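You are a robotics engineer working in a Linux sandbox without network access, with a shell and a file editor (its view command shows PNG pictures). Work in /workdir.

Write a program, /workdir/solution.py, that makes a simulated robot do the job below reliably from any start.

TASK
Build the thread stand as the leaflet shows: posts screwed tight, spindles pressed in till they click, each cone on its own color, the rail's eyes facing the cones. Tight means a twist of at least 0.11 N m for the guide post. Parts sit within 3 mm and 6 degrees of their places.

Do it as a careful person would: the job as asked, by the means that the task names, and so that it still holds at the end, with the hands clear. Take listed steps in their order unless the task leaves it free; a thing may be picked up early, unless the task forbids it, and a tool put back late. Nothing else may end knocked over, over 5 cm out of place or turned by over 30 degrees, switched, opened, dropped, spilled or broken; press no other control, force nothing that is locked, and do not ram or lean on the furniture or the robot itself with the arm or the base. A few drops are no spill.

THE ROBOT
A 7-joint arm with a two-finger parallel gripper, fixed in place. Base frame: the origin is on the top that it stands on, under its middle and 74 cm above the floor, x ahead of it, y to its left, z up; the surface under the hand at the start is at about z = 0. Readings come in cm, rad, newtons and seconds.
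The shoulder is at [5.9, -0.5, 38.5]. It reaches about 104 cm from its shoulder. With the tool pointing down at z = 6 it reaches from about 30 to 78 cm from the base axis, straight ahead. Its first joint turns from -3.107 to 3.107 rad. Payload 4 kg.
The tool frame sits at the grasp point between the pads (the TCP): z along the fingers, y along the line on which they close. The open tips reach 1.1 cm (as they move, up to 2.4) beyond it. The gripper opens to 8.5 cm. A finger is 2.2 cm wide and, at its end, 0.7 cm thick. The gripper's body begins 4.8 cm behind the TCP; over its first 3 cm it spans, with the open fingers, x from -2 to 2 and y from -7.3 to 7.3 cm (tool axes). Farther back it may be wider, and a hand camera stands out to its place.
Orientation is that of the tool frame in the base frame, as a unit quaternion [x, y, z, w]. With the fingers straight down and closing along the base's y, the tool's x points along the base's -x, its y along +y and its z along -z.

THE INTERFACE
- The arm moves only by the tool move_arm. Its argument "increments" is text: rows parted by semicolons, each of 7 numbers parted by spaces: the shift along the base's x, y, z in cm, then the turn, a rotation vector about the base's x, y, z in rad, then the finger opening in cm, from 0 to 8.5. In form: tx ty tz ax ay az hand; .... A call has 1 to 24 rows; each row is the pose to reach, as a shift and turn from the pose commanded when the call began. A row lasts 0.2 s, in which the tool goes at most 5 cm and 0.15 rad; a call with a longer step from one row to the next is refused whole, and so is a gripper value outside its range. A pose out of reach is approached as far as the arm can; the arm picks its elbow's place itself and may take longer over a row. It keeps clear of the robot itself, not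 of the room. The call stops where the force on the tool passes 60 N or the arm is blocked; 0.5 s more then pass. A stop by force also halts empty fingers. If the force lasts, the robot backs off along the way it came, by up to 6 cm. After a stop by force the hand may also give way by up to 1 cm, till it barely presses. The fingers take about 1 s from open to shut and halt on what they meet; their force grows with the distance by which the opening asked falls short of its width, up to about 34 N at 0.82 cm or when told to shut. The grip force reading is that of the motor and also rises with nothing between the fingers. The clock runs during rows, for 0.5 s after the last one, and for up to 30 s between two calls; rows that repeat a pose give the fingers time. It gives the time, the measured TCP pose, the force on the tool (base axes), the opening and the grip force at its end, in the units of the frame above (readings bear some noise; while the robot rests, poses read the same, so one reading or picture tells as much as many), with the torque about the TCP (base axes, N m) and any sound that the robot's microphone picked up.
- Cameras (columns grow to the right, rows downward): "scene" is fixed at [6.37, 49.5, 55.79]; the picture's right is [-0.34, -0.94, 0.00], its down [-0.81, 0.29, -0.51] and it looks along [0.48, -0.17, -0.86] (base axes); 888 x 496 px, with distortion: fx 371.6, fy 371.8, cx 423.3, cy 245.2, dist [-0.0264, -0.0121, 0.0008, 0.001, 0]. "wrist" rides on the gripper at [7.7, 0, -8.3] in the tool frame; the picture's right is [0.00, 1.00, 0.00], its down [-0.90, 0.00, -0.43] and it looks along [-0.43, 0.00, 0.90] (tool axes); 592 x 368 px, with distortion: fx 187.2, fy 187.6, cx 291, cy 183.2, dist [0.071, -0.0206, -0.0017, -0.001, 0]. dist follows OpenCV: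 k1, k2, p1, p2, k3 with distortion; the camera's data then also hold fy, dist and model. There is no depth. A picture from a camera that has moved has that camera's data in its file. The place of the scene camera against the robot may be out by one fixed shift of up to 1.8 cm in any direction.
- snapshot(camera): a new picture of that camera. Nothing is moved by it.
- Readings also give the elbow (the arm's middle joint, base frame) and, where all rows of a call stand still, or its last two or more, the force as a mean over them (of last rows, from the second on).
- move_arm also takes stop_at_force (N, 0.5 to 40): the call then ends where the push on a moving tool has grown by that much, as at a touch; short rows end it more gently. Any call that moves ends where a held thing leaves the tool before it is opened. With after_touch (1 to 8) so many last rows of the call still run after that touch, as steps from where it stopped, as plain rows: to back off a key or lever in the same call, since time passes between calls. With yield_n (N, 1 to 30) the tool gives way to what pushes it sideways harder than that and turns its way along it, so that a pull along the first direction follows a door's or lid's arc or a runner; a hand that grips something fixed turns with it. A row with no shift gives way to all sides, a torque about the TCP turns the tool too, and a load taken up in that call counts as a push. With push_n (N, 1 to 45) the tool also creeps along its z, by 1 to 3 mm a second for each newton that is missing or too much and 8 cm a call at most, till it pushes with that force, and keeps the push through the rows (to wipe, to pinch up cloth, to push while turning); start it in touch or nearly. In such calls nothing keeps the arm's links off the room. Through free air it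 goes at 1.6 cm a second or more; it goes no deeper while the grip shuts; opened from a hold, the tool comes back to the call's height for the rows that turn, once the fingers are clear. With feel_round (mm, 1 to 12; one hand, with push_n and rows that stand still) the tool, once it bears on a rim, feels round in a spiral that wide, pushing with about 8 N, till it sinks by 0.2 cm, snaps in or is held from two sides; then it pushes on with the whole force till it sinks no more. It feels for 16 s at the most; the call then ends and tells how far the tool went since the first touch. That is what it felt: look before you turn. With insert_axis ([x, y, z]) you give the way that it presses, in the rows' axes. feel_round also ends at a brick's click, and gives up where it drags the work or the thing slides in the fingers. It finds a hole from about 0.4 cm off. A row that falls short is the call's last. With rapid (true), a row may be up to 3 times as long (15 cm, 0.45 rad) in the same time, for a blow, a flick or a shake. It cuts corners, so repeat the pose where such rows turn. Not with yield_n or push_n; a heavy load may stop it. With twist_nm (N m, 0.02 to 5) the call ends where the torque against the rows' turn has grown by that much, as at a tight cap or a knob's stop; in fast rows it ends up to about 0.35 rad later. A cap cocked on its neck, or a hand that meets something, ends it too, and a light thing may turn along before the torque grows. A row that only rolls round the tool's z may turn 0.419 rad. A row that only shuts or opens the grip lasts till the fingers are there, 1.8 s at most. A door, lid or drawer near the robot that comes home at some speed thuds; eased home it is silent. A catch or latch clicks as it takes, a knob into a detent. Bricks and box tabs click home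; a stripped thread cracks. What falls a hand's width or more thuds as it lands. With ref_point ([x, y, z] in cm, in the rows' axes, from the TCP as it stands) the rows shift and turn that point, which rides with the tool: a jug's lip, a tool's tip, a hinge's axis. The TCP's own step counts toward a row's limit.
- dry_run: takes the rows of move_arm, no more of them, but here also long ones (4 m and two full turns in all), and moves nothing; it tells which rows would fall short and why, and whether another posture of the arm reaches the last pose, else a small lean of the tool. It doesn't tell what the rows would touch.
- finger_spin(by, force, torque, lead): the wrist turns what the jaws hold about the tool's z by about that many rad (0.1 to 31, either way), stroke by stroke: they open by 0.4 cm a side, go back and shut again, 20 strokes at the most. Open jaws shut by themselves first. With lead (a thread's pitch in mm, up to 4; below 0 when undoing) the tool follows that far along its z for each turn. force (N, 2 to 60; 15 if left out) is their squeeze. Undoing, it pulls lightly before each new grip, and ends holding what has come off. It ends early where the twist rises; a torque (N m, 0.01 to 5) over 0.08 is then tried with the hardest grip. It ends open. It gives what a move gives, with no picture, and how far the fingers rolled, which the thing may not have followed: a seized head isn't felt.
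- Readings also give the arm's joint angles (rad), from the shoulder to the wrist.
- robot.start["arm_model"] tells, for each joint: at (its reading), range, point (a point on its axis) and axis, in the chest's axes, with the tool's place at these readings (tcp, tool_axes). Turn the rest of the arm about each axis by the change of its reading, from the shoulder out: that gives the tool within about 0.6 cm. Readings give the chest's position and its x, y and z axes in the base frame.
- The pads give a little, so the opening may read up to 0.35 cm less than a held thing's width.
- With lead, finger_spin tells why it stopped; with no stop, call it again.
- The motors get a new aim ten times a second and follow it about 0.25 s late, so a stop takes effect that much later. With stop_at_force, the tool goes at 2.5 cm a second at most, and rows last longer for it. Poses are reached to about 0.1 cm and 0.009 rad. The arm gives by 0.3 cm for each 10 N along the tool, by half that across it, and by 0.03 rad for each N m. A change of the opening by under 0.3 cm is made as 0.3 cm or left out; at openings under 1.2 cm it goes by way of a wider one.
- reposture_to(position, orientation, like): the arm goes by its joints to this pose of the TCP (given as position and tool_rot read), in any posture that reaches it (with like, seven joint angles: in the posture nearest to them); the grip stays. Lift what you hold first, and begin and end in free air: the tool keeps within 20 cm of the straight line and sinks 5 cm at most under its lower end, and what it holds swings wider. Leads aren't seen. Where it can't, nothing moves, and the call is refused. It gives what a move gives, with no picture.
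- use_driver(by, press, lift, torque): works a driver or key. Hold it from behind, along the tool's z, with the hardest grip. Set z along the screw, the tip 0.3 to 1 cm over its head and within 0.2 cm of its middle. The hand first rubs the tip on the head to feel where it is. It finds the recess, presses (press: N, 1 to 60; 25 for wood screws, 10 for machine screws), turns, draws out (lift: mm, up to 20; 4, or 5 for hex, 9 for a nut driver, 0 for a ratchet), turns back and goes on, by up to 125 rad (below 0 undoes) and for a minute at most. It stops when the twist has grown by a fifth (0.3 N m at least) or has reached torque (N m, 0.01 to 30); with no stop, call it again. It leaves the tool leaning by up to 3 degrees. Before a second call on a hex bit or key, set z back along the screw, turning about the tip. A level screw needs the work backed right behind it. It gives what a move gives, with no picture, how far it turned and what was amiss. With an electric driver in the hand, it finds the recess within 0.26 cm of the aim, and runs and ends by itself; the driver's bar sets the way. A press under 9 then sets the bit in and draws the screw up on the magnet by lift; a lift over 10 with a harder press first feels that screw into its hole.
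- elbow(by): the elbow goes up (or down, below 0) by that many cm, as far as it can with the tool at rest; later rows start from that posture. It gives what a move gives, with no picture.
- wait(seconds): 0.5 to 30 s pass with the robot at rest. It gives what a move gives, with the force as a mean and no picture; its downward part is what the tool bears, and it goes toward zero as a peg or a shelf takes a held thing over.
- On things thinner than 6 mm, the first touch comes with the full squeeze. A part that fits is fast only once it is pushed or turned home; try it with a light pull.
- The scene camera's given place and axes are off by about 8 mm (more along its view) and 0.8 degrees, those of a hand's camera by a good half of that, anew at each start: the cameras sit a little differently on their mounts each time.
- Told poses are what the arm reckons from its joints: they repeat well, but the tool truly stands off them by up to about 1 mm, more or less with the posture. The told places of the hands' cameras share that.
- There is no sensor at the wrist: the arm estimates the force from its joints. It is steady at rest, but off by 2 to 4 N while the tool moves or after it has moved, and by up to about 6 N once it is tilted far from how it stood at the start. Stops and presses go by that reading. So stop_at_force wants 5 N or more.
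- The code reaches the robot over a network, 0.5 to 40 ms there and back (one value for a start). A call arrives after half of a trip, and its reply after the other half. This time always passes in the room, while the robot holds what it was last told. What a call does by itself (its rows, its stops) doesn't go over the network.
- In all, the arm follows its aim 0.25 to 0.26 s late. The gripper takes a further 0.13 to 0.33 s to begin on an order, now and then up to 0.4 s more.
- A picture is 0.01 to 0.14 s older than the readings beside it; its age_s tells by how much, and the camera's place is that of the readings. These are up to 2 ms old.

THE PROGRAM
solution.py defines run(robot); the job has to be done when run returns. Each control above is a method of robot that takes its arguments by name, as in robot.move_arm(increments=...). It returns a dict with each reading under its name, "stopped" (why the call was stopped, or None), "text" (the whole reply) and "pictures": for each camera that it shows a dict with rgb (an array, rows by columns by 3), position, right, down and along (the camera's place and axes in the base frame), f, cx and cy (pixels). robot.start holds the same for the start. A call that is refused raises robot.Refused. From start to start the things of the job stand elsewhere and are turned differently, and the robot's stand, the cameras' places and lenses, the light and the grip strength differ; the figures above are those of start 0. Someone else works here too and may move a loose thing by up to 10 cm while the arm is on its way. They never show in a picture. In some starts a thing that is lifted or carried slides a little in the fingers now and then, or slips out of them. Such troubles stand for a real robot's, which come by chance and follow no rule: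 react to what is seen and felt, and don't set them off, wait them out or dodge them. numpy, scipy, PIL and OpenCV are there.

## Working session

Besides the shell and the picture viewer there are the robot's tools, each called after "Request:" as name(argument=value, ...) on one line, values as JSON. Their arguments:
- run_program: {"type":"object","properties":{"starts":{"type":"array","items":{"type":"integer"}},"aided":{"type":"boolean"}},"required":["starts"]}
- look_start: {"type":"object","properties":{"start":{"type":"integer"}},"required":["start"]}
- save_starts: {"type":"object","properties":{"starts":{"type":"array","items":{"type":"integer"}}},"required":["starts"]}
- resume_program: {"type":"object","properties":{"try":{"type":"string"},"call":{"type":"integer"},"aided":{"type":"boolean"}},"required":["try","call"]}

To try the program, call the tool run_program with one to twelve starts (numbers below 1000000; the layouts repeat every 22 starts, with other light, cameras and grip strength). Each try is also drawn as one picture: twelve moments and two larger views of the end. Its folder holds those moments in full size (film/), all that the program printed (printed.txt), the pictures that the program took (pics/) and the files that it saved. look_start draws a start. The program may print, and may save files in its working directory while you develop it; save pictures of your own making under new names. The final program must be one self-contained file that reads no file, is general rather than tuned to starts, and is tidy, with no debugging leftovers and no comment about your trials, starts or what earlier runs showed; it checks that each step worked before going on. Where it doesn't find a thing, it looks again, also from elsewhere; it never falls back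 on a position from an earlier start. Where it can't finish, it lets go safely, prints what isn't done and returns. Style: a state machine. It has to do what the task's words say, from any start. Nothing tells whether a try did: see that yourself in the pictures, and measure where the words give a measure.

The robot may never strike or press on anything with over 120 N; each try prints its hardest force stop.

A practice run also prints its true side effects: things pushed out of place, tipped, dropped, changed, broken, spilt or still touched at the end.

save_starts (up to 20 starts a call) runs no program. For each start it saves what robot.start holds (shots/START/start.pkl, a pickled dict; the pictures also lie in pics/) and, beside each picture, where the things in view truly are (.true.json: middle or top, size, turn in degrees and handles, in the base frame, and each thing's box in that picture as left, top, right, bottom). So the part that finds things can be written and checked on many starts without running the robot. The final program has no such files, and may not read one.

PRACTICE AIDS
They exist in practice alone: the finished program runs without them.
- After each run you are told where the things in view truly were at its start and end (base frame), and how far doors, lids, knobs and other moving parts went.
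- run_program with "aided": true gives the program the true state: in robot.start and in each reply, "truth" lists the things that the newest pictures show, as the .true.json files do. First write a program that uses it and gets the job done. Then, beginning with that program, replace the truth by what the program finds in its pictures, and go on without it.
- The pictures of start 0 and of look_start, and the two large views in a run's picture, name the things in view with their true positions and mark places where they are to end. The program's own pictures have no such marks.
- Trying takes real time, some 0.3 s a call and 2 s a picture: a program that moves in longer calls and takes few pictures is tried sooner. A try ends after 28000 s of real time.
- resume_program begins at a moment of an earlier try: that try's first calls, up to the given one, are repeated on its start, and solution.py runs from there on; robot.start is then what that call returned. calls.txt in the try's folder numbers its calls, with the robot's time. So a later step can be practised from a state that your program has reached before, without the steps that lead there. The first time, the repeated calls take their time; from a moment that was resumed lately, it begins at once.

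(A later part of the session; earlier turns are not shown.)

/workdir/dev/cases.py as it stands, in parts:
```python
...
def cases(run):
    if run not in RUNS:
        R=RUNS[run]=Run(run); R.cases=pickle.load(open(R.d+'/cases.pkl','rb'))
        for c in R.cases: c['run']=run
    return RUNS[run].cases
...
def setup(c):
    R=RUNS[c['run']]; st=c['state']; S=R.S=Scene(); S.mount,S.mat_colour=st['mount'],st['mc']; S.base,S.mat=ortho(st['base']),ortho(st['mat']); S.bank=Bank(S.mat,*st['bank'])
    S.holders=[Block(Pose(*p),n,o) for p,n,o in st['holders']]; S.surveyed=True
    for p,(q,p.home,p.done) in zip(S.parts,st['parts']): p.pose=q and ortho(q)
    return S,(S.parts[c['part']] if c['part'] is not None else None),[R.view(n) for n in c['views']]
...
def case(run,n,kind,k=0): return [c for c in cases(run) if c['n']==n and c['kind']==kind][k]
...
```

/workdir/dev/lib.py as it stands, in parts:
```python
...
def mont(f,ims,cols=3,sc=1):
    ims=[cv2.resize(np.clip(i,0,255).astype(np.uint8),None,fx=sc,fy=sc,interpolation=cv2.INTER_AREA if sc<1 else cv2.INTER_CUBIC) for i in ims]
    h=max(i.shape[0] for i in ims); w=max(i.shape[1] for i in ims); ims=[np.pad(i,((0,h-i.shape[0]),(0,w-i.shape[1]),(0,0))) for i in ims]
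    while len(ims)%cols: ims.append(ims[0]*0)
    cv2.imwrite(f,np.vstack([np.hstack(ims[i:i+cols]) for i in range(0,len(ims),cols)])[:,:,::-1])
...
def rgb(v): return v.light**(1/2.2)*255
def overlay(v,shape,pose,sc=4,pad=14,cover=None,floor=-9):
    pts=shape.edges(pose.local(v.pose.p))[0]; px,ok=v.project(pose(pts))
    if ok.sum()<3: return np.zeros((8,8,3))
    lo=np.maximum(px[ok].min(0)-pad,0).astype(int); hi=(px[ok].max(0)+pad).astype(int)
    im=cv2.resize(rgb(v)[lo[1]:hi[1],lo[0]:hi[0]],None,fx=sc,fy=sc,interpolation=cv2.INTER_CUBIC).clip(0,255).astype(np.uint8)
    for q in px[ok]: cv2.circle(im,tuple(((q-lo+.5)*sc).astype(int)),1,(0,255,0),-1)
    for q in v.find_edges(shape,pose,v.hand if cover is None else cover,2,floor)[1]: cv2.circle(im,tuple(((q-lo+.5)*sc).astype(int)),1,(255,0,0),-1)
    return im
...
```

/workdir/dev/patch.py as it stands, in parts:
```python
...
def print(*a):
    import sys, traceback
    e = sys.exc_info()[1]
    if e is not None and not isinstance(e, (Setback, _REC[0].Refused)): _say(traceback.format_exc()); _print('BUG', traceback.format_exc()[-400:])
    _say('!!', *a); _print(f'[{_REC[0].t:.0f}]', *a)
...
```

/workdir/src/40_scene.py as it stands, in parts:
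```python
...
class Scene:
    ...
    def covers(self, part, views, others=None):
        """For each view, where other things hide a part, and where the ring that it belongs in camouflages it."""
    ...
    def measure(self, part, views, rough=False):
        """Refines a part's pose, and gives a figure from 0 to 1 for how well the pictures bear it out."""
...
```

```bash
cd /workdir && sed -n '/== inspect.* rail/,$p' runs/021_start44/trace.txt | grep -v "base \|missing" | cut -c1-175 | head -130
```

```text
== inspect #270 t=677 rail q=[ 0.3  1.7 -0.1  0.6 -1.5]
   measure #277 rail q=0.93 at [57.22 48.68  1.88] err [ 0.12 -0.02 -0.12] tilt 90.0/0 yaw 98.8/-81.0
   measure #277 rail q=0.93 at [57.22 48.68  1.88] err [ 0.12 -0.02 -0.12] tilt 90.0/0 yaw 98.8/-81.0
== choose #277 t=684 rail q=[ 0.5  0.9  0.2  1.  -1.7]
== make_plan #277 t=684 rail q=[ 0.5  0.9  0.2  1.  -1.7]
   plan roll 58 tilt 0 hold [0.   1.95 7.9 ] -> seated True [44.85 40.74 19.  ] roll 89 tilt 0
== approach #277 t=684 rail q=[ 0.5  0.9  0.2  1.  -1.7]
   measure #281 rail q=0.90 at [57.25 48.67  1.91] err [ 0.15 -0.03 -0.09] tilt 90.0/0 yaw 98.7/-81.0
== grip #281 t=692 rail q=[-0.5  0.7  0.5  1.3  0.8]
   #283 move_a {'stop_a': 12} [58.82, 45.08, 3.75] F [-0.4, 0.6, -0.4] w 4.19   
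== lift #284 t=697 rail q=[-0.5  0.7  0.5  1.2  0.8]
   held #286 q=0.89 slid [0.07 0.03 0.17] [ 0.01 -0.82 -0.18] at [57.41 48.61  5.33] err [ 0.11 -0.09 -0.17] tilt 90.4/0 yaw 99.1/-81.0
== carry #286 t=698 rail q=[-0.5  0.7  0.5  1.2  0.8]
== align #288 t=703 rail q=[-0.7  1.3  0.6  1.2  1.2]
   held #289 q=0.88 slid [0.06 0.02 0.17] [-0.01 -1.03 -0.11] at [34.84 46.79 22.16] err [ 0.14 -0.01 -0.14] tilt 90.7/0 yaw 143.7/-36.0
== mount_rail #289 t=703 rail q=[-0.7  1.3  0.6  1.2  1.2]
== find_pins #289 t=703 rail q=[-0.7  1.3  0.6  1.2  1.2]
   measure #291 guide post q=0.47 at [27.44 53.31 11.9 ] err [ 0.24 -0.39 -0.  ] tilt 0.3/0
   #295 move_a {'stop_a': 6} [38.7, 44.92, 22.52] F [1.0, 0.6, 1.1] w 2.39 stopped in row 3: the force on the tool changed by as much a  
   held #296 q=0.86 slid [ 0.03  0.   -0.01] [-0.    0.08  0.08] at [35.03 46.35 20.44] err [ 0.03 -0.05 -0.16] tilt 90.6/0 yaw 143.7/-36.0
   #300 move_a {'stop_a': 6} [38.63, 45.03, 22.52] F [0.3, 0.8, 1.2] w 2.39 stopped in row 3: the force on the tool changed by as much a  
   held #301 q=0.86 slid [-0.02 -0.01 -0.01] [0.   0.13 0.03] at [34.98 46.44 20.44] err [ 0.08 -0.06 -0.16] tilt 90.6/0 yaw 143.6/-36.0
   #303 move_a {'stop_a': 6} [38.76, 44.85, 22.53] F [1.4, -0.2, 0.2] w 2.39 stopped in row 3: the force on the tool changed by as much a  
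   held #304 q=0.88 slid [0.01 0.01 0.01] [-0.   -0.01  0.  ] at [35.11 46.27 20.44] err [ 0.11 -0.03 -0.16] tilt 90.6/0 yaw 143.6/-36.0
   #307 move_a {'stop_a': 6} [38.74, 45.14, 22.52] F [1.6, 1.6, 1.5] w 2.39 stopped in row 3: the force on the tool changed by as much a  
   held #308 q=0.86 slid [-0.01 -0.01 -0.  ] [-0.   -0.01  0.03] at [35.09 46.55 20.43] err [ 0.09 -0.05 -0.17] tilt 90.6/0 yaw 143.6/-36.0
   #310 move_a {'stop_a': 6} [38.6, 44.94, 22.52] F [0.6, 0.7, -0.3] w 2.39 stopped in row 3: the force on the tool changed by as much a  
   held #311 q=0.86 slid [-0.01  0.   -0.01] [-0.    0.01  0.01] at [34.96 46.34 20.43] err [ 0.16 -0.06 -0.17] tilt 90.6/0 yaw 143.6/-36.0
   #314 move_a {'stop_a': 6} [38.82, 44.92, 22.5] F [0.3, 0.6, 0.7] w 2.39 stopped in row 3: the force on the tool changed by as much a  
   held #315 q=0.86 slid [ 0.03  0.01 -0.01] [-0.    0.09 -0.03] at [35.17 46.35 20.42] err [ 0.07 -0.05 -0.18] tilt 90.6/0 yaw 143.6/-36.0
   #317 move_a {'stop_a': 6} [38.58, 45.08, 22.46] F [1.2, 1.0, 0.4] w 2.39 stopped in row 3: the force on the tool changed by as much a  
   held #318 q=0.87 slid [-0.01 -0.03 -0.03] [-0.    0.2  -0.05] at [34.92 46.48 20.41] err [ 0.12 -0.02 -0.19] tilt 90.4/0 yaw 143.7/-36.0
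   #322 move_a {'stop_a': 6} [38.66, 44.89, 22.49] F [1.6, 0.6, 0.1] w 2.39 stopped in row 3: the force on the tool changed by as much a  
   held #323 q=0.86 slid [-0.01  0.03 -0.01] [-0.   -0.12  0.1 ] at [35.03 46.29 20.45] err [ 0.13 -0.01 -0.15] tilt 90.5/0 yaw 143.7/-36.0
   #326 move_a {'stop_a': 6} [38.84, 45.02, 22.49] F [1.3, 0.6, -1.2] w 2.39 stopped in row 3: the force on the tool changed by as much a  
   held #327 q=0.88 slid [ 0.02 -0.02 -0.02] [-0.    0.08 -0.06] at [35.19 46.43 20.46] err [ 0.09 -0.07 -0.14] tilt 90.6/0 yaw 143.6/-36.0
   #329 move_a {'stop_a': 6} [38.5, 45.06, 22.48] F [0.6, 1.6, -0.2] w 2.39 stopped in row 3: the force on the tool changed by as much a  
   held #330 q=0.88 slid [-0.01  0.01 -0.01] [-0.    0.05  0.01] at [34.86 46.47 20.46] err [ 0.06 -0.03 -0.14] tilt 90.5/0 yaw 143.6/-36.0
   #334 move_a {'stop_a': 6} [38.82, 44.82, 22.49] F [0.5, 1.2, 0.0] w 2.39 stopped in row 3: the force on the tool changed by as much a  
   held #335 q=0.87 slid [0.02 0.02 0.04] [-0.01 -0.26  0.  ] at [35.19 46.3  20.45] err [ 0.09 -0.   -0.15] tilt 90.5/0 yaw 143.2/-37.0
   #337 move_a {'stop_a': 6} [38.72, 45.04, 22.48] F [0.0, -0.4, 0.3] w 2.39 stopped in row 3: the force on the tool changed by as much a  
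   held #338 q=0.87 slid [ 0.01 -0.03 -0.02] [-0.   -0.05 -0.04] at [35.05 46.47 20.45] err [ 0.05 -0.03 -0.15] tilt 90.5/0 yaw 143.7/-36.0
   #341 move_a {'stop_a': 6} [38.56, 44.96, 22.47] F [1.5, -0.6, 0.0] w 2.39 stopped in row 3: the force on the tool changed by as much a  
   held #342 q=0.87 slid [-0.02  0.03  0.  ] [-0.    0.09  0.  ] at [34.92 46.39 20.44] err [ 0.12 -0.01 -0.16] tilt 90.5/0 yaw 143.7/-36.0
== align #343 t=744 rail q=[-0.7  1.3  0.6  1.2  1.2]
   held #344 q=0.88 slid [-0.03 -0.03 -0.02] [-0.    0.01  0.02] at [34.88 46.35 22.46] err [ 0.08 -0.05 -0.14] tilt 90.5/0 yaw 143.6/-36.0
== mount_rail #344 t=744 rail q=[-0.7  1.3  0.6  1.2  1.2]
== find_pins #344 t=744 rail q=[-0.7  1.3  0.6  1.2  1.2]
   measure #346 guide post q=0.50 at [27.45 53.26 11.9 ] err [ 0.25 -0.44  0.  ] tilt 0.3/0
   #348 move_a {'stop_a': 6} [38.7, 44.94, 22.45] F [0.0, -0.3, -0.2] w 2.39 stopped in row 3: the force on the tool changed by as much a  
   held #349 q=0.88 slid [0.02 0.02 0.02] [-0.   -0.04  0.09] at [35.07 46.39 20.42] err [ 0.07 -0.01 -0.18] tilt 90.5/0 yaw 143.2/-37.0
   #351 move_a {'stop_a': 6} [38.69, 44.92, 22.49] F [0.6, 0.3, -0.7] w 2.39 stopped in row 3: the force on the tool changed by as much a  
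   held #352 q=0.88 slid [ 0.04 -0.01  0.02] [-0.    0.05 -0.02] at [35.   46.35 20.44] err [ 0.1  -0.05 -0.16] tilt 90.5/0 yaw 143.7/-36.0
   #355 move_a {'stop_a': 6} [38.72, 44.84, 22.46] F [0.7, 1.3, 0.1] w 2.39 stopped in row 3: the force on the tool changed by as much a  
   held #356 q=0.88 slid [-0.    0.02 -0.03] [-0.    0.03 -0.07] at [35.06 46.29 20.43] err [ 0.06 -0.01 -0.17] tilt 90.6/0 yaw 143.6/-36.0
   #358 move_a {'stop_a': 6} [38.76, 44.99, 22.46] F [1.5, 1.3, -0.4] w 2.39 stopped in row 3: the force on the tool changed by as much a  
   held #359 q=0.86 slid [-0.03 -0.03 -0.01] [-0.   -0.01 -0.02] at [35.1  46.39 20.44] err [ 0.1  -0.01 -0.16] tilt 90.6/0 yaw 143.7/-36.0
   #363 move_a {'stop_a': 6} [38.63, 44.91, 22.47] F [0.7, 0.5, -1.1] w 2.39 stopped in row 3: the force on the tool changed by as much a  
   held #364 q=0.87 slid [0.02 0.02 0.01] [-0.    0.14  0.02] at [34.98 46.34 20.43] err [ 0.08  0.04 -0.17] tilt 90.6/0 yaw 143.6/-36.0
   #366 move_a {'stop_a': 6} [38.81, 44.82, 22.44] F [0.9, 0.0, 0.4] w 2.39 stopped in row 3: the force on the tool changed by as much a  
   held #367 q=0.87 slid [ 0.03 -0.   -0.04] [-0.   -0.12  0.01] at [35.13 46.27 20.44] err [ 0.03 -0.03 -0.16] tilt 90.7/0 yaw 143.6/-36.0
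   #370 move_a {'stop_a': 6} [38.72, 45.01, 22.46] F [1.4, 1.3, 0.6] w 2.39 stopped in row 3: the force on the tool changed by as much a  
   held #371 q=0.86 slid [-0.02 -0.01  0.03] [-0.01 -0.31 -0.02] at [35.03 46.45 20.46] err [ 0.13 -0.05 -0.14] tilt 90.6/0 yaw 143.6/-36.0
   #375 move_a {'stop_a': 6} [38.65, 44.75, 22.44] F [1.2, 1.6, 0.7] w 2.39 stopped in row 3: the force on the tool changed by as much a  
   held #376 q=0.88 slid [-0.04  0.   -0.  ] [-0.    0.12  0.11] at [35.01 46.19 20.44] err [ 0.11 -0.01 -0.16] tilt 90.6/0 yaw 143.2/-37.0
   #379 move_a {'stop_a': 6} [38.81, 44.99, 22.44] F [0.7, -1.0, 0.5] w 2.39 stopped in row 3: the force on the tool changed by as much a  
   held #380 q=0.86 slid [ 0.   -0.02 -0.02] [-0.    0.01 -0.13] at [35.15 46.39 20.45] err [ 0.05 -0.01 -0.15] tilt 90.6/0 yaw 143.7/-36.0
   #384 move_a {'stop_a': 6} [38.61, 45.01, 22.44] F [-0.7, 0.3, 0.1] w 2.39 stopped in row 3: the force on the tool changed by as much a  
   held #385 q=0.85 slid [0.04 0.03 0.01] [-0.    0.    0.03] at [34.94 46.49 20.45] err [ 0.04 -0.01 -0.15] tilt 90.6/0 yaw 143.2/-37.0
   #388 move_a {'stop_a': 6} [38.85, 44.71, 22.43] F [-0.5, -0.4, -0.9] w 2.39 stopped in row 3: the force on the tool changed by as much a  
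   held #389 q=0.86 slid [-0.01 -0.02 -0.03] [ 0.    0.08 -0.02] at [35.17 46.13 20.46] err [ 0.07  0.03 -0.14] tilt 90.6/0 yaw 143.7/-36.0
   #393 move_a {'stop_a': 6} [38.7, 45.04, 22.42] F [0.1, 1.4, -0.5] w 2.39 stopped in row 3: the force on the tool changed by as much a  
   held #394 q=0.86 slid [ 0.01  0.02 -0.  ] [-0.   -0.05  0.09] at [35.02 46.47 20.46] err [ 0.12 -0.03 -0.14] tilt 90.6/0 yaw 143.7/-36.0
   #398 move_a {'stop_a': 6} [38.62, 44.89, 22.41] F [0.4, 0.6, -1.0] w 2.39 stopped in row 3: the force on the tool changed by as much a  
   held #399 q=0.86 slid [-0.02 -0.    0.02] [0.   0.03 0.01] at [34.97 46.34 20.43] err [ 0.07 -0.06 -0.17] tilt 90.6/0 yaw 143.2/-37.0
== align #400 t=786 rail q=[-0.7  1.3  0.5  1.2  1.2]
   held #401 q=0.85 slid [ 0.01 -0.03 -0.01] [-0.   0.1  0. ] at [34.94 46.29 22.46] err [ 0.04 -0.01 -0.14] tilt 90.6/0 yaw 143.2/-37.0
== mount_rail #401 t=786 rail q=[-0.7  1.3  0.5  1.2  1.2]
== find_pins #401 t=786 rail q=[-0.7  1.3  0.5  1.2  1.2]
   measure #403 guide post q=0.47 at [27.46 53.27 11.9 ] err [ 0.26 -0.43  0.  ] tilt 0.2/0
   #407 move_a {'stop_a': 6} [38.68, 44.9, 22.4] F [1.5, 0.8, 0.0] w 2.39 stopped in row 3: the force on the tool changed by as much a  
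   held #408 q=0.86 slid [-0.03  0.01 -0.04] [ 0.   -0.01 -0.06] at [35.04 46.34 20.46] err [ 0.14 -0.06 -0.14] tilt 90.5/0 yaw 143.1/-37.0
   #412 move_a {'stop_a': 6} [38.71, 44.97, 22.4] F [1.3, 0.7, -0.3] w 2.39 stopped in row 3: the force on the tool changed by as much a  
   held #413 q=0.85 slid [0.04 0.03 0.01] [0.   0.02 0.06] at [35.03 46.41 20.45] err [ 0.13  0.01 -0.15] tilt 90.6/0 yaw 143.7/-36.0
   #416 move_a {'stop_a': 6} [38.69, 44.85, 22.4] F [0.6, 1.6, -0.4] w 2.39 stopped in row 3: the force on the tool changed by as much a  
   held #417 q=0.86 slid [-0.02 -0.03 -0.01] [ 0.   -0.09 -0.08] at [35.02 46.26 20.46] err [ 0.12 -0.04 -0.14] tilt 90.7/0 yaw 143.6/-36.0
   #419 move_a {'stop_a': 6} [38.74, 44.97, 22.39] F [0.1, -0.7, -1.7] w 2.39 stopped in row 3: the force on the tool changed by as much a  
   held #420 q=0.85 slid [-0.01 -0.01 -0.01] [0.   0.12 0.01] at [35.09 46.4  20.45] err [ 0.09 -0.   -0.15] tilt 90.7/0 yaw 143.2/-37.0
   #422 move_a {'stop_a': 6} [38.68, 44.92, 22.38] F [0.0, 0.1, 0.0] w 2.39 stopped in row 3: the force on the tool changed by as much a  
   held #423 q=0.86 slid [0.02 0.01 0.01] [ 0.    0.   -0.03] at [35.01 46.34 20.43] err [ 0.11 -0.06 -0.17] tilt 90.7/0 yaw 143.7/-36.0
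   #425 move_a {'stop_a': 6} [38.81, 44.85, 22.39] F [1.7, -0.7, -0.7] w 2.39 stopped in row 3: the force on the tool changed by as much a  
   held #426 q=0.86 slid [0.01 0.03 0.01] [-0.   -0.15  0.05] at [35.16 46.32 20.44] err [ 0.06  0.02 -0.16] tilt 90.7/0 yaw 143.4/-37.0
   #428 move_a {'stop_a': 6} [38.67, 44.98, 22.39] F [0.5, -1.0, 0.0] w 2.39 stopped in row 3: the force on the tool changed by as much a  
   held #429 q=0.86 slid [ 0.   -0.01  0.  ] [ 0.   -0.11 -0.02] at [35.   46.44 20.45] err [ 0.1  -0.06 -0.15] tilt 90.7/0 yaw 143.4/-37.0
   #431 move_a {'stop_a': 6} [38.71, 44.83, 22.39] F [0.7, -1.1, 0.1] w 2.39 stopped in row 4: the force on the tool changed by as much a  
   held #432 q=0.86 slid [-0.03 -0.03  0.01] [-0.    0.02  0.01] at [35.05 46.25 20.44] err [ 0.05 -0.05 -0.16] tilt 90.7/0 yaw 143.4/-37.0
   #434 move_a {'stop_a': 6} [38.8, 44.89, 22.37] F [-0.3, 1.0, -1.1] w 2.39 stopped in row 3: the force on the tool changed by as much a  
   held #435 q=0.85 slid [ 0.03  0.03 -0.03] [-0.    0.03 -0.01] at [35.14 46.35 20.43] err [ 0.04 -0.05 -0.17] tilt 90.8/0 yaw 143.4/-37.0
   #437 move_a {'stop_a': 6} [38.59, 45.03, 22.35] F [0.1, 0.6, 0.2] w 2.39 stopped in row 3: the force on the tool changed by as much a  
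   held #438 q=0.85 slid [-0.03 -0.02 -0.  ] [-0.    0.01  0.01] at [34.95 46.46 20.42] err [ 0.05 -0.04 -0.18] tilt 90.7/0 yaw 143.4/-37.0
   #440 move_a {'stop_a': 6} [38.82, 44.74, 22.36] F [0.4, -1.3, 1.0] w 2.39 stopped in row 3: the force on the tool changed by as much a  
   held #441 q=0.84 slid [ 0.01  0.01 -0.01] [ 0.   -0.04  0.  ] at [35.17 46.18 20.44] err [ 0.07 -0.02 -0.16] tilt 90.7/0 yaw 143.4/-37.0
   #443 move_a {'stop_a': 6} [38.72, 45.07, 22.36] F [0.5, 0.2, 0.1] w 2.39 stopped in row 3: the force on the tool changed by as much a  
   held #444 q=0.86 slid [ 0.   -0.01 -0.02] [ 0.    0.15 -0.02] at [35.07 46.5  20.45] err [ 0.07  0.   -0.15] tilt 90.6/0 yaw 143.4/-37.0
   #447 move_a {'stop_a': 6} [38.58, 44.83, 22.35] F [2.1, 0.1, 0.7] w 2.39 stopped in row 3: the force on the tool changed by as much a  
   held #448 q=0.86 slid [0.02 0.01 0.01] [ 0.   -0.1   0.04] at [34.91 46.28 20.43] err [ 0.11 -0.02 -0.17] tilt 90.7/0 yaw 143.3/-37.0
== align #449 t=823 rail q=[-0.7  1.3  0.5  1.2  1.2]
   held #450 q=0.85 slid [ 0.   -0.01  0.01] [-0.    0.2   0.02] at [34.88 46.24 22.46] err [ 0.08 -0.06 -0.14] tilt 90.6/0 yaw 143.3/-37.0
== mount_rail #450 t=823 rail q=[-0.7  1.3  0.5  1.2  1.2]
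== find_pins #450 t=823 rail q=[-0.7  1.3  0.5  1.2  1.2]
   measure #452 guide post q=0.56 at [27.35 53.64 11.9 ] err [ 0.15 -0.06 -0.  ] tilt 0.2/0
   #454 move_a {'stop_a': 6} [38.58, 45.27, 20.83] F [0.5, -0.4, -0.8] w 2.39 stopped in row 11: the force on the tool changed by as much   
   held #455 q=0.82 slid [ 0.02  0.01 -0.1 ] [-0.    0.04  0.03] at [34.9  46.74 19.01] err [ 0.1   0.04 -0.09] tilt 90.5/0 yaw 143.3/-37.0
== release #455 t=829 rail q=[-0.7  1.4  0.6  1.1  1.2]
== verify #458 t=832 rail q=[-0.7  1.3  0.5  1.2  1.2]
   measure #458 rail q=0.80 at [34.87 46.74 18.97] err [ 0.07 -0.06 -0.13] tilt 90.4/0 yaw 143.4/-37.0
   seated True off [ 0.01 -0.02]
== choose #458 t=832 rail q=[-0.7  1.3  0.5  1.2  1.2]
== accept #458 t=832 rail q=[-0.7  1.3  0.5  1.2  1.2]
== choose #458 t=832 rail q=[-0.7  1.3  0.5  1.2  1.2]
== check_all #458 t=832 rail q=[-0.7  1.3  0.5  1.2  1.2]
   measure #465 guide post q=0.69 at [27.33 53.67 11.89] err [ 0.13 -0.03 -0.01] tilt 0.2/0
   seated True off [-0.01  0.01]
   measure #465 guide post q=0.73 at [43.44 41.54 11.9 ] err [-0.16 -0.06  0.  ] tilt 0.2/0
   seated True off [-0.27 -0.12]
   measure #465 pink cone q=0.78 at [24.61 46.77  8.58] err [ 0.11 -0.03 -0.02] tilt 0.1/0
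   seated True off [-0.09 -0.13]
   measure #465 yellow cone q=0.77 at [31.34 41.86  8.59] err [ 0.04 -0.04 -0.01] tilt 0.0/0
   seated True off [ 0.03 -0.06]
   measure #465 blue cone q=0.80 at [37.94 36.99  8.62] err [ 0.04 -0.11  0.02] tilt 0.0/0
```

```bash
cd /workdir && cat /tmp/rp1.txt /tmp/rp2.txt; for d in runs/019_* runs/020_* runs/021_*; do echo -n "${d#runs/} touches $(sed -n '/== mount_rail/,$p' $d/trace.txt | grep -c "move_a {'stop_a': \(6\|12\)}")"; grep -m1 -A2 "== find_pins" $d/trace.txt | sed 's/  */ /g' | tail -2 | cut -c1-110 | tr '\n' ' '; sed -n '/== mount_rail/,$p' $d/trace.txt | grep -m1 held | sed 's/.*err/err/'; done; cat > /tmp/h4.py <<'E'
exec(open('/workdir/dev/cases.py').read())
ims=[]
for run,n in (('021_start44',291),('021_start44',452)):
    c=case(run,n,'measure'); S,p,(v,)=setup(c); ims.append(rgb(v)); ims.append(overlay(v,p.shape,p.pose,sc=3,pad=20,cover=S.covers(p,[v])[0])); print(S.measure(p,[v]))
    ims.append(overlay(v,p.shape,p.pose,sc=3,pad=20,cover=S.covers(p,[v])[0]))
mont('/workdir/v/a.png',ims,3,.8)
E
python3 /tmp/h4.py
```

```text
019_start1 touches 1 base True [41.37 39.8 3.87] 136.27 [ 0.06 -0.03 -0.03]  measure #280 guide post q=0.53 at [29.18 41.8 11.9 ] err [0.08 0. 0. ] tilt 0.1/0 err [ 0.06 -0.04 -0.11] tilt 90.5/2 yaw 136.1/136.0
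019_start10 touches 1 base True [43.38 45.37 3.89] 134.44 [-0.01 -0.02 -0.01]  measure #228 guide post q=0.49 at [31.27 47.75 11.9 ] err [-0.03 -0.05 0. ] tilt 0.0/0 err [ 0.07 -0.02 -0.14] tilt 90.9/3 yaw 134.3/134.0
019_start11 touches 1 base True [51.07 30.23 3.9 ] 122.20 [-0.1 0.09 -0. ]  measure #262 guide post q=0.00 at [50.58 17.83 11.9 ] err [-0.12 0.03 0. ] tilt 0.4/0 err [-0.16  0.12 -0.1 ] tilt 90.5/0 yaw -58.0/122.0
019_start12 touches 1 base True [37.47 43.93 3.85] 134.14 [ 0.18 -0.05 -0.05]  measure #222 guide post q=0.13 at [39.58 31.7 11.9 ] err [ 0.18 -0.1 0. ] tilt 0.5/0 err [ 0.19 -0.03 -0.11] tilt 90.1/0 yaw -46.1/134.0
019_start13 touches 1 base False [47.25 40.53 3.84] 136.10 [-0.07 0.12 -0.06]  measure #302 guide post q=0.00 at [34.99 42.55 11.9 ] err [-0.11 0.05 0. ] tilt 0.0/0 err [ 0.04  0.07 -0.17] tilt 89.5/1 yaw -43.8/136.0
019_start2 touches 1 base True [52.24 35.55 3.76] 134.44 [-0.15 -0.14 -0.14]  measure #254 guide post q=0.31 at [54.4 23.51 11.9 ] err [-0.2 0.01 -0. ] tilt 0.3/0 err [-0.12 -0.07 -0.28] tilt 89.6/1 yaw 134.5/135.0
019_start3 touches 1 base False [40.44 39.04 3.85] 134.85 [-0.06 -0.09 -0.05]  measure #224 guide post q=0.00 at [42.68 26.86 11.9 ] err [-0.02 -0.14 0. ] tilt 0.0/0 err [-0.07 -0.12 -0.11] tilt 90.3/1 yaw -45.1/135.0
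019_start4 touches 1 base True [35.82 43.99 3.94] 135.00 [-0.09 -0.04 0.04]  measure #221 guide post q=0.00 at [23.61 46.28 11.9 ] err [-0.09 -0.02 0. ] tilt 0.1/0 err [-0.12 -0.07 -0.1 ] tilt 90.3/2 yaw 134.9/135.0
019_start5 touches 1 base True [44.63 42.49 3.88] 134.37 [ 0.14 0.1 -0.02]  measure #295 guide post q=0.43 at [46.82 30.19 11.9 ] err [ 0.12 -0.11 0. ] tilt 0.4/0 err [ 0.12  0.06 -0.13] tilt 89.3/3 yaw 134.4/134.0
019_start7 touches 1 base True [42.77 40.86 3.88] 134.18 [-0.02 -0.12 -0.02]  measure #290 guide post q=0.23 at [30.59 43.33 11.9 ] err [-0.11 -0.07 0. ] tilt 0.3/0 err [ 0.11 -0.18 -0.06] tilt 90.9/2 yaw 134.2/134.0
019_start8 touches 1 base True [36.92 44.67 3.93] 135.47 [0.01 0. 0.03]  measure #240 guide post q=0.10 at [24.57 46.89 11.9 ] err [-0.13 0.09 0. ] tilt 0.2/0 err [ 0.07  0.04 -0.04] tilt 90.4/1 yaw 135.4/135.0
019_start9 touches 1 base True [41.3 45.79 3.84] 134.81 [ 0.1 0.07 -0.06]  measure #247 guide post q=0.36 at [43.51 33.63 11.9 ] err [ 0.11 0.03 -0. ] tilt 0.5/0 err [-0.02  0.06 -0.14] tilt 89.8/1 yaw 134.7/135.0
020_start44 touches 1 base True [31.3 41.85 3.87] -36.90 [ 0.04 -0.13 -0.03]  measure #261 guide post q=0.26 at [27.42 53.35 11.9 ] err [ 0.12 -0.35 -0. ] tilt 0.2/0 err [ 0.08 -0.06 -0.09] tilt 90.5/2 yaw 143.1/-37.0
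020_start45 touches 1 base True [41.43 40.01 3.9 ] 135.14 [0.03 0.07 0. ]  measure #384 guide post q=0.41 at [29.32 42.24 11.9 ] err [0.02 0.04 0. ] tilt 0.2/0 err [ 0.04  0.03 -0.15] tilt 89.4/2 yaw -45.0/135.0
020_start49 touches 1 base True [44.44 42.21 3.81] 134.49 [ 0.05 -0.09 -0.09]  measure #224 guide post q=0.19 at [46.59 30.04 11.9 ] err [-0.01 -0.16 0. ] tilt 0.2/0 err [-0.02 -0.12 -0.18] tilt 90.0/1 yaw 134.3/134.0
020_start50 touches 1 base True [38.69 38.58 3.82] -41.16 [ 0.02 0.09 -0.08]  measure #267 guide post q=0.40 at [50.57 37.19 11.9 ] err [-0.43 0.09 -0. ] tilt 0.1/0 err [ 0.    0.14 -0.12] tilt 89.7/1 yaw 139.0/-41.0
020_start58 touches 1 base True [44.85 35.67 3.91] 128.61 [-0.06 -0.11 0.01]  measure #220 guide post q=0.00 at [32.99 39.3 11.9 ] err [-0.01 -0. 0. ] tilt 0.1/0 err [ 0.01 -0.1  -0.09] tilt 90.7/2 yaw 128.6/129.0
020_start59 touches 2 base True [49.94 38.53 3.83] 122.33 [-0.04 -0.02 -0.07]  measure #256 guide post q=0.34 at [49.5 26.3 11.9] err [-0. 0.1 -0. ] tilt 0.3/0 err [-0.08 -0.04 -0.19] tilt 90.3/1 yaw 122.6/123.0
020_start60 touches 1 base True [41.79 39.72 3.87] 134.81 [-0.01 0.09 -0.03]  measure #272 guide post q=0.40 at [29.57 42.05 11.9 ] err [-0.13 0.15 0. ] tilt 0.1/0 err [ 0.02  0.15 -0.16] tilt 90.1/0 yaw 134.9/135.0
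020_start61 touches 1 base True [47.43 37.48 3.87] 147.59 [ 0. 0.03 -0.03]  measure #288 guide post q=0.18 at [35.02 37.07 11.9 ] err [-0.08 0.07 0. ] tilt 0.5/0 err [ 0.06  0.07 -0.11] tilt 89.4/2 yaw -32.6/148.0
020_start62 touches 1 base True [50.01 37.76 3.85] 136.08 [-0. -0.15 -0.05]  measure #261 guide post q=0.59 at [37.8 39.83 11.9 ] err [-0. -0.07 0. ] tilt 0.1/0 err [ 0.05 -0.01 -0.14] tilt 89.5/0 yaw -44.2/136.0
020_start63 touches 1 base True [39.47 41.06 3.8 ] 118.07 [ 0.12 -0.1 -0.1 ]  measure #242 guide post q=0.00 at [28.51 46.78 11.9 ] err [ 0.11 -0.02 0. ] tilt 0.0/0 err [ 0.12 -0.12 -0.24] tilt 90.5/3 yaw 117.8/118.0
020_start64 touches 1 base True [45.87 41.42 3.9 ] 135.00 [-0.04 0.09 -0. ]  measure #230 guide post q=0.00 at [48.16 29.28 11.9 ] err [-0.04 0.18 0. ] tilt 0.1/0 err [-0.17  0.2  -0.17] tilt 89.8/2 yaw 135.0/135.0
020_start65 touches 1 base True [37.14 37.97 3.85] 125.34 [-0.11 0.11 -0.05]  measure #229 guide post q=0.54 at [25.62 42.23 11.9 ] err [0.02 0.13 0. ] tilt 0.0/0 err [ 0.    0.09 -0.11] tilt 90.8/3 yaw 125.4/126.0
021_start1 touches 1 base True [41.51 39.89 3.88] 135.09 [ 0. -0.05 -0.02]  measure #265 guide post q=0.47 at [29.39 42.16 11.9 ] err [ 0.09 -0.04 0. ] tilt 0.1/0 err [ 0.04 -0.11 -0.02] tilt 89.4/0 yaw -44.8/135.0
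021_start13 touches 3 base True [47.28 40.51 3.84] 135.48 [-0.03 0.04 -0.06]  measure #235 guide post q=0.00 at [35.09 42.69 11.9 ] err [-0.01 0.09 0. ] tilt 0.3/0 err [-0.02  0.05 -0.2 ] tilt 89.3/1 yaw -44.6/136.0
021_start44 touches 40 base True [31.34 41.96 3.85] -36.57 [ 0.08 -0.1 -0.05]  measure #291 guide post q=0.47 at [27.44 53.31 11.9 ] err [ 0.24 -0.39 -0. ] tilt 0.3/0 err [ 0.03 -0.05 -0.16] tilt 90.6/0 yaw 143.7/-36.0
021_start45 touches 1 base True [41.45 40.16 3.94] 135.25 [-0.05 0.1 0.04]  measure #355 guide post q=0.00 at [43.78 27.97 11.9 ] err [-0.02 0.07 0. ] tilt 0.0/0 err [-0.08  0.04 -0.05] tilt 89.3/0 yaw 135.3/135.0
021_start5 touches 21 base True [44.64 42.5 3.86] 134.40 [ 0.15 0.11 -0.04]  measure #232 guide post q=0.65 at [46.77 30.56 11.9 ] err [ 0.07 0.26 -0. ] tilt 0.6/0 err [ 0.09  0.05 -0.02] tilt 89.7/0 yaw 134.5/134.0
021_start50 touches 1 base True [38.7 38.62 3.83] -41.05 [ 0.03 0.14 -0.07]  measure #258 guide post q=0.54 at [50.74 37.21 11.9 ] err [-0.26 0.11 -0. ] tilt 0.0/0 err [-0.02  0.09 -0.12] tilt 90.3/0 yaw -40.9/-41.0
021_start59 touches 1 base True [49.9 38.53 3.81] 122.47 [ 0.02 -0.03 -0.09]  measure #259 guide post q=0.42 at [49.48 26.3 11.9 ] err [-0.02 0.1 -0. ] tilt 0.4/0 err [-0.05 -0.09 -0.18] tilt 89.6/0 yaw 122.4/122.0
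021_start60 touches 0021_start62 touches 1 base True [50.11 37.82 3.86] 135.89 [ 0.1 0.02 -0.04]  measure #284 guide post q=0.27 at [37.87 39.91 11.9 ] err [0.07 0.01 0. ] tilt 0.2/0 err [ 0.11 -0.15 -0.17] tilt 90.6/0 yaw 135.7/136.0
021_start65 touches 1 base True [35.83 44.03 3.85] 134.80 [-0.07 0.11 -0.05]  measure #384 guide post q=0.49 at [23.73 46.34 11.9 ] err [0.03 0.04 0. ] tilt 0.0/0 err [-0.02  0.06 -0.15] tilt 90.1/0 yaw 134.6/135.0
021_start7 touches 1 base True [42.8 40.92 3.92] 134.10 [ 0.01 -0.15 0.02]  measure #255 guide post q=0.15 at [30.65 43.39 11.9 ] err [-0.05 -0.11 0. ] tilt 0.0/0 err [ 0.06 -0.07 -0.12] tilt 89.7/0 yaw -45.7/134.0
021_start8 touches 0Traceback (most recent call last):
  File "/tmp/h4.py", line 4, in <module>
    c=case(run,n,'measure'); S,p,(v,)=setup(c); ims.append(rgb(v)); ims.append(overlay(v,p.shape,p.pose,sc=3,pad=20,cover=S.covers(p,[v])[0])); print(S.measure(p,[v]))
  File "<string>", line 30, in case
  File "<string>", line 6, in cases
FileNotFoundError: [Errno 2] No such file or directory: '/workdir/runs/021_start44/cases.pkl'
```

View /workdir/v/a.png

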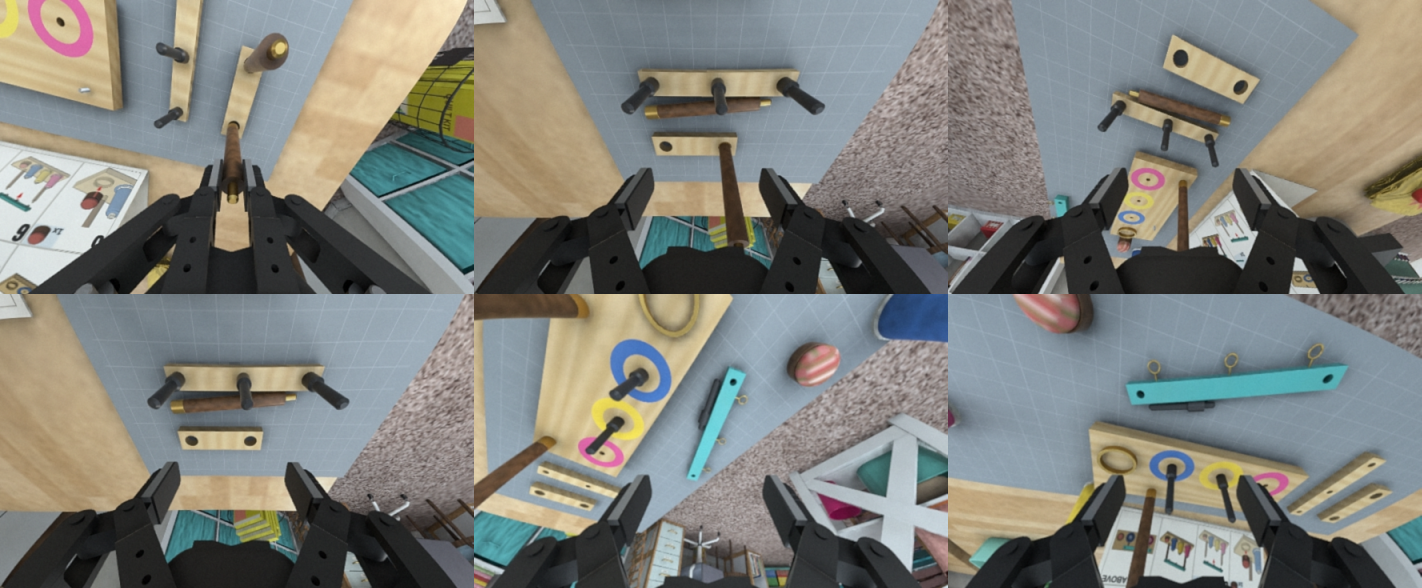

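```bash
cd /workdir && ls && wc -l src/* && cat /tmp/rp1.txt /tmp/rp2.txt | tail -30; ps aux | grep python | head
```

```text
__pycache__
build.sh
dev
mont.py
pics
runs
shots
show.sh
solution.py
src
start0
up.py
v
   102 src/10_geometry.py
   237 src/20_shapes.py
   316 src/30_vision.py
   285 src/40_scene.py
   306 src/50_arm.py
   247 src/60_plan.py
   479 src/70_job.py
  1972 total
agent     9574  0.0  0.0   4320  2668 ?        S    00:03   0:00 grep python
```

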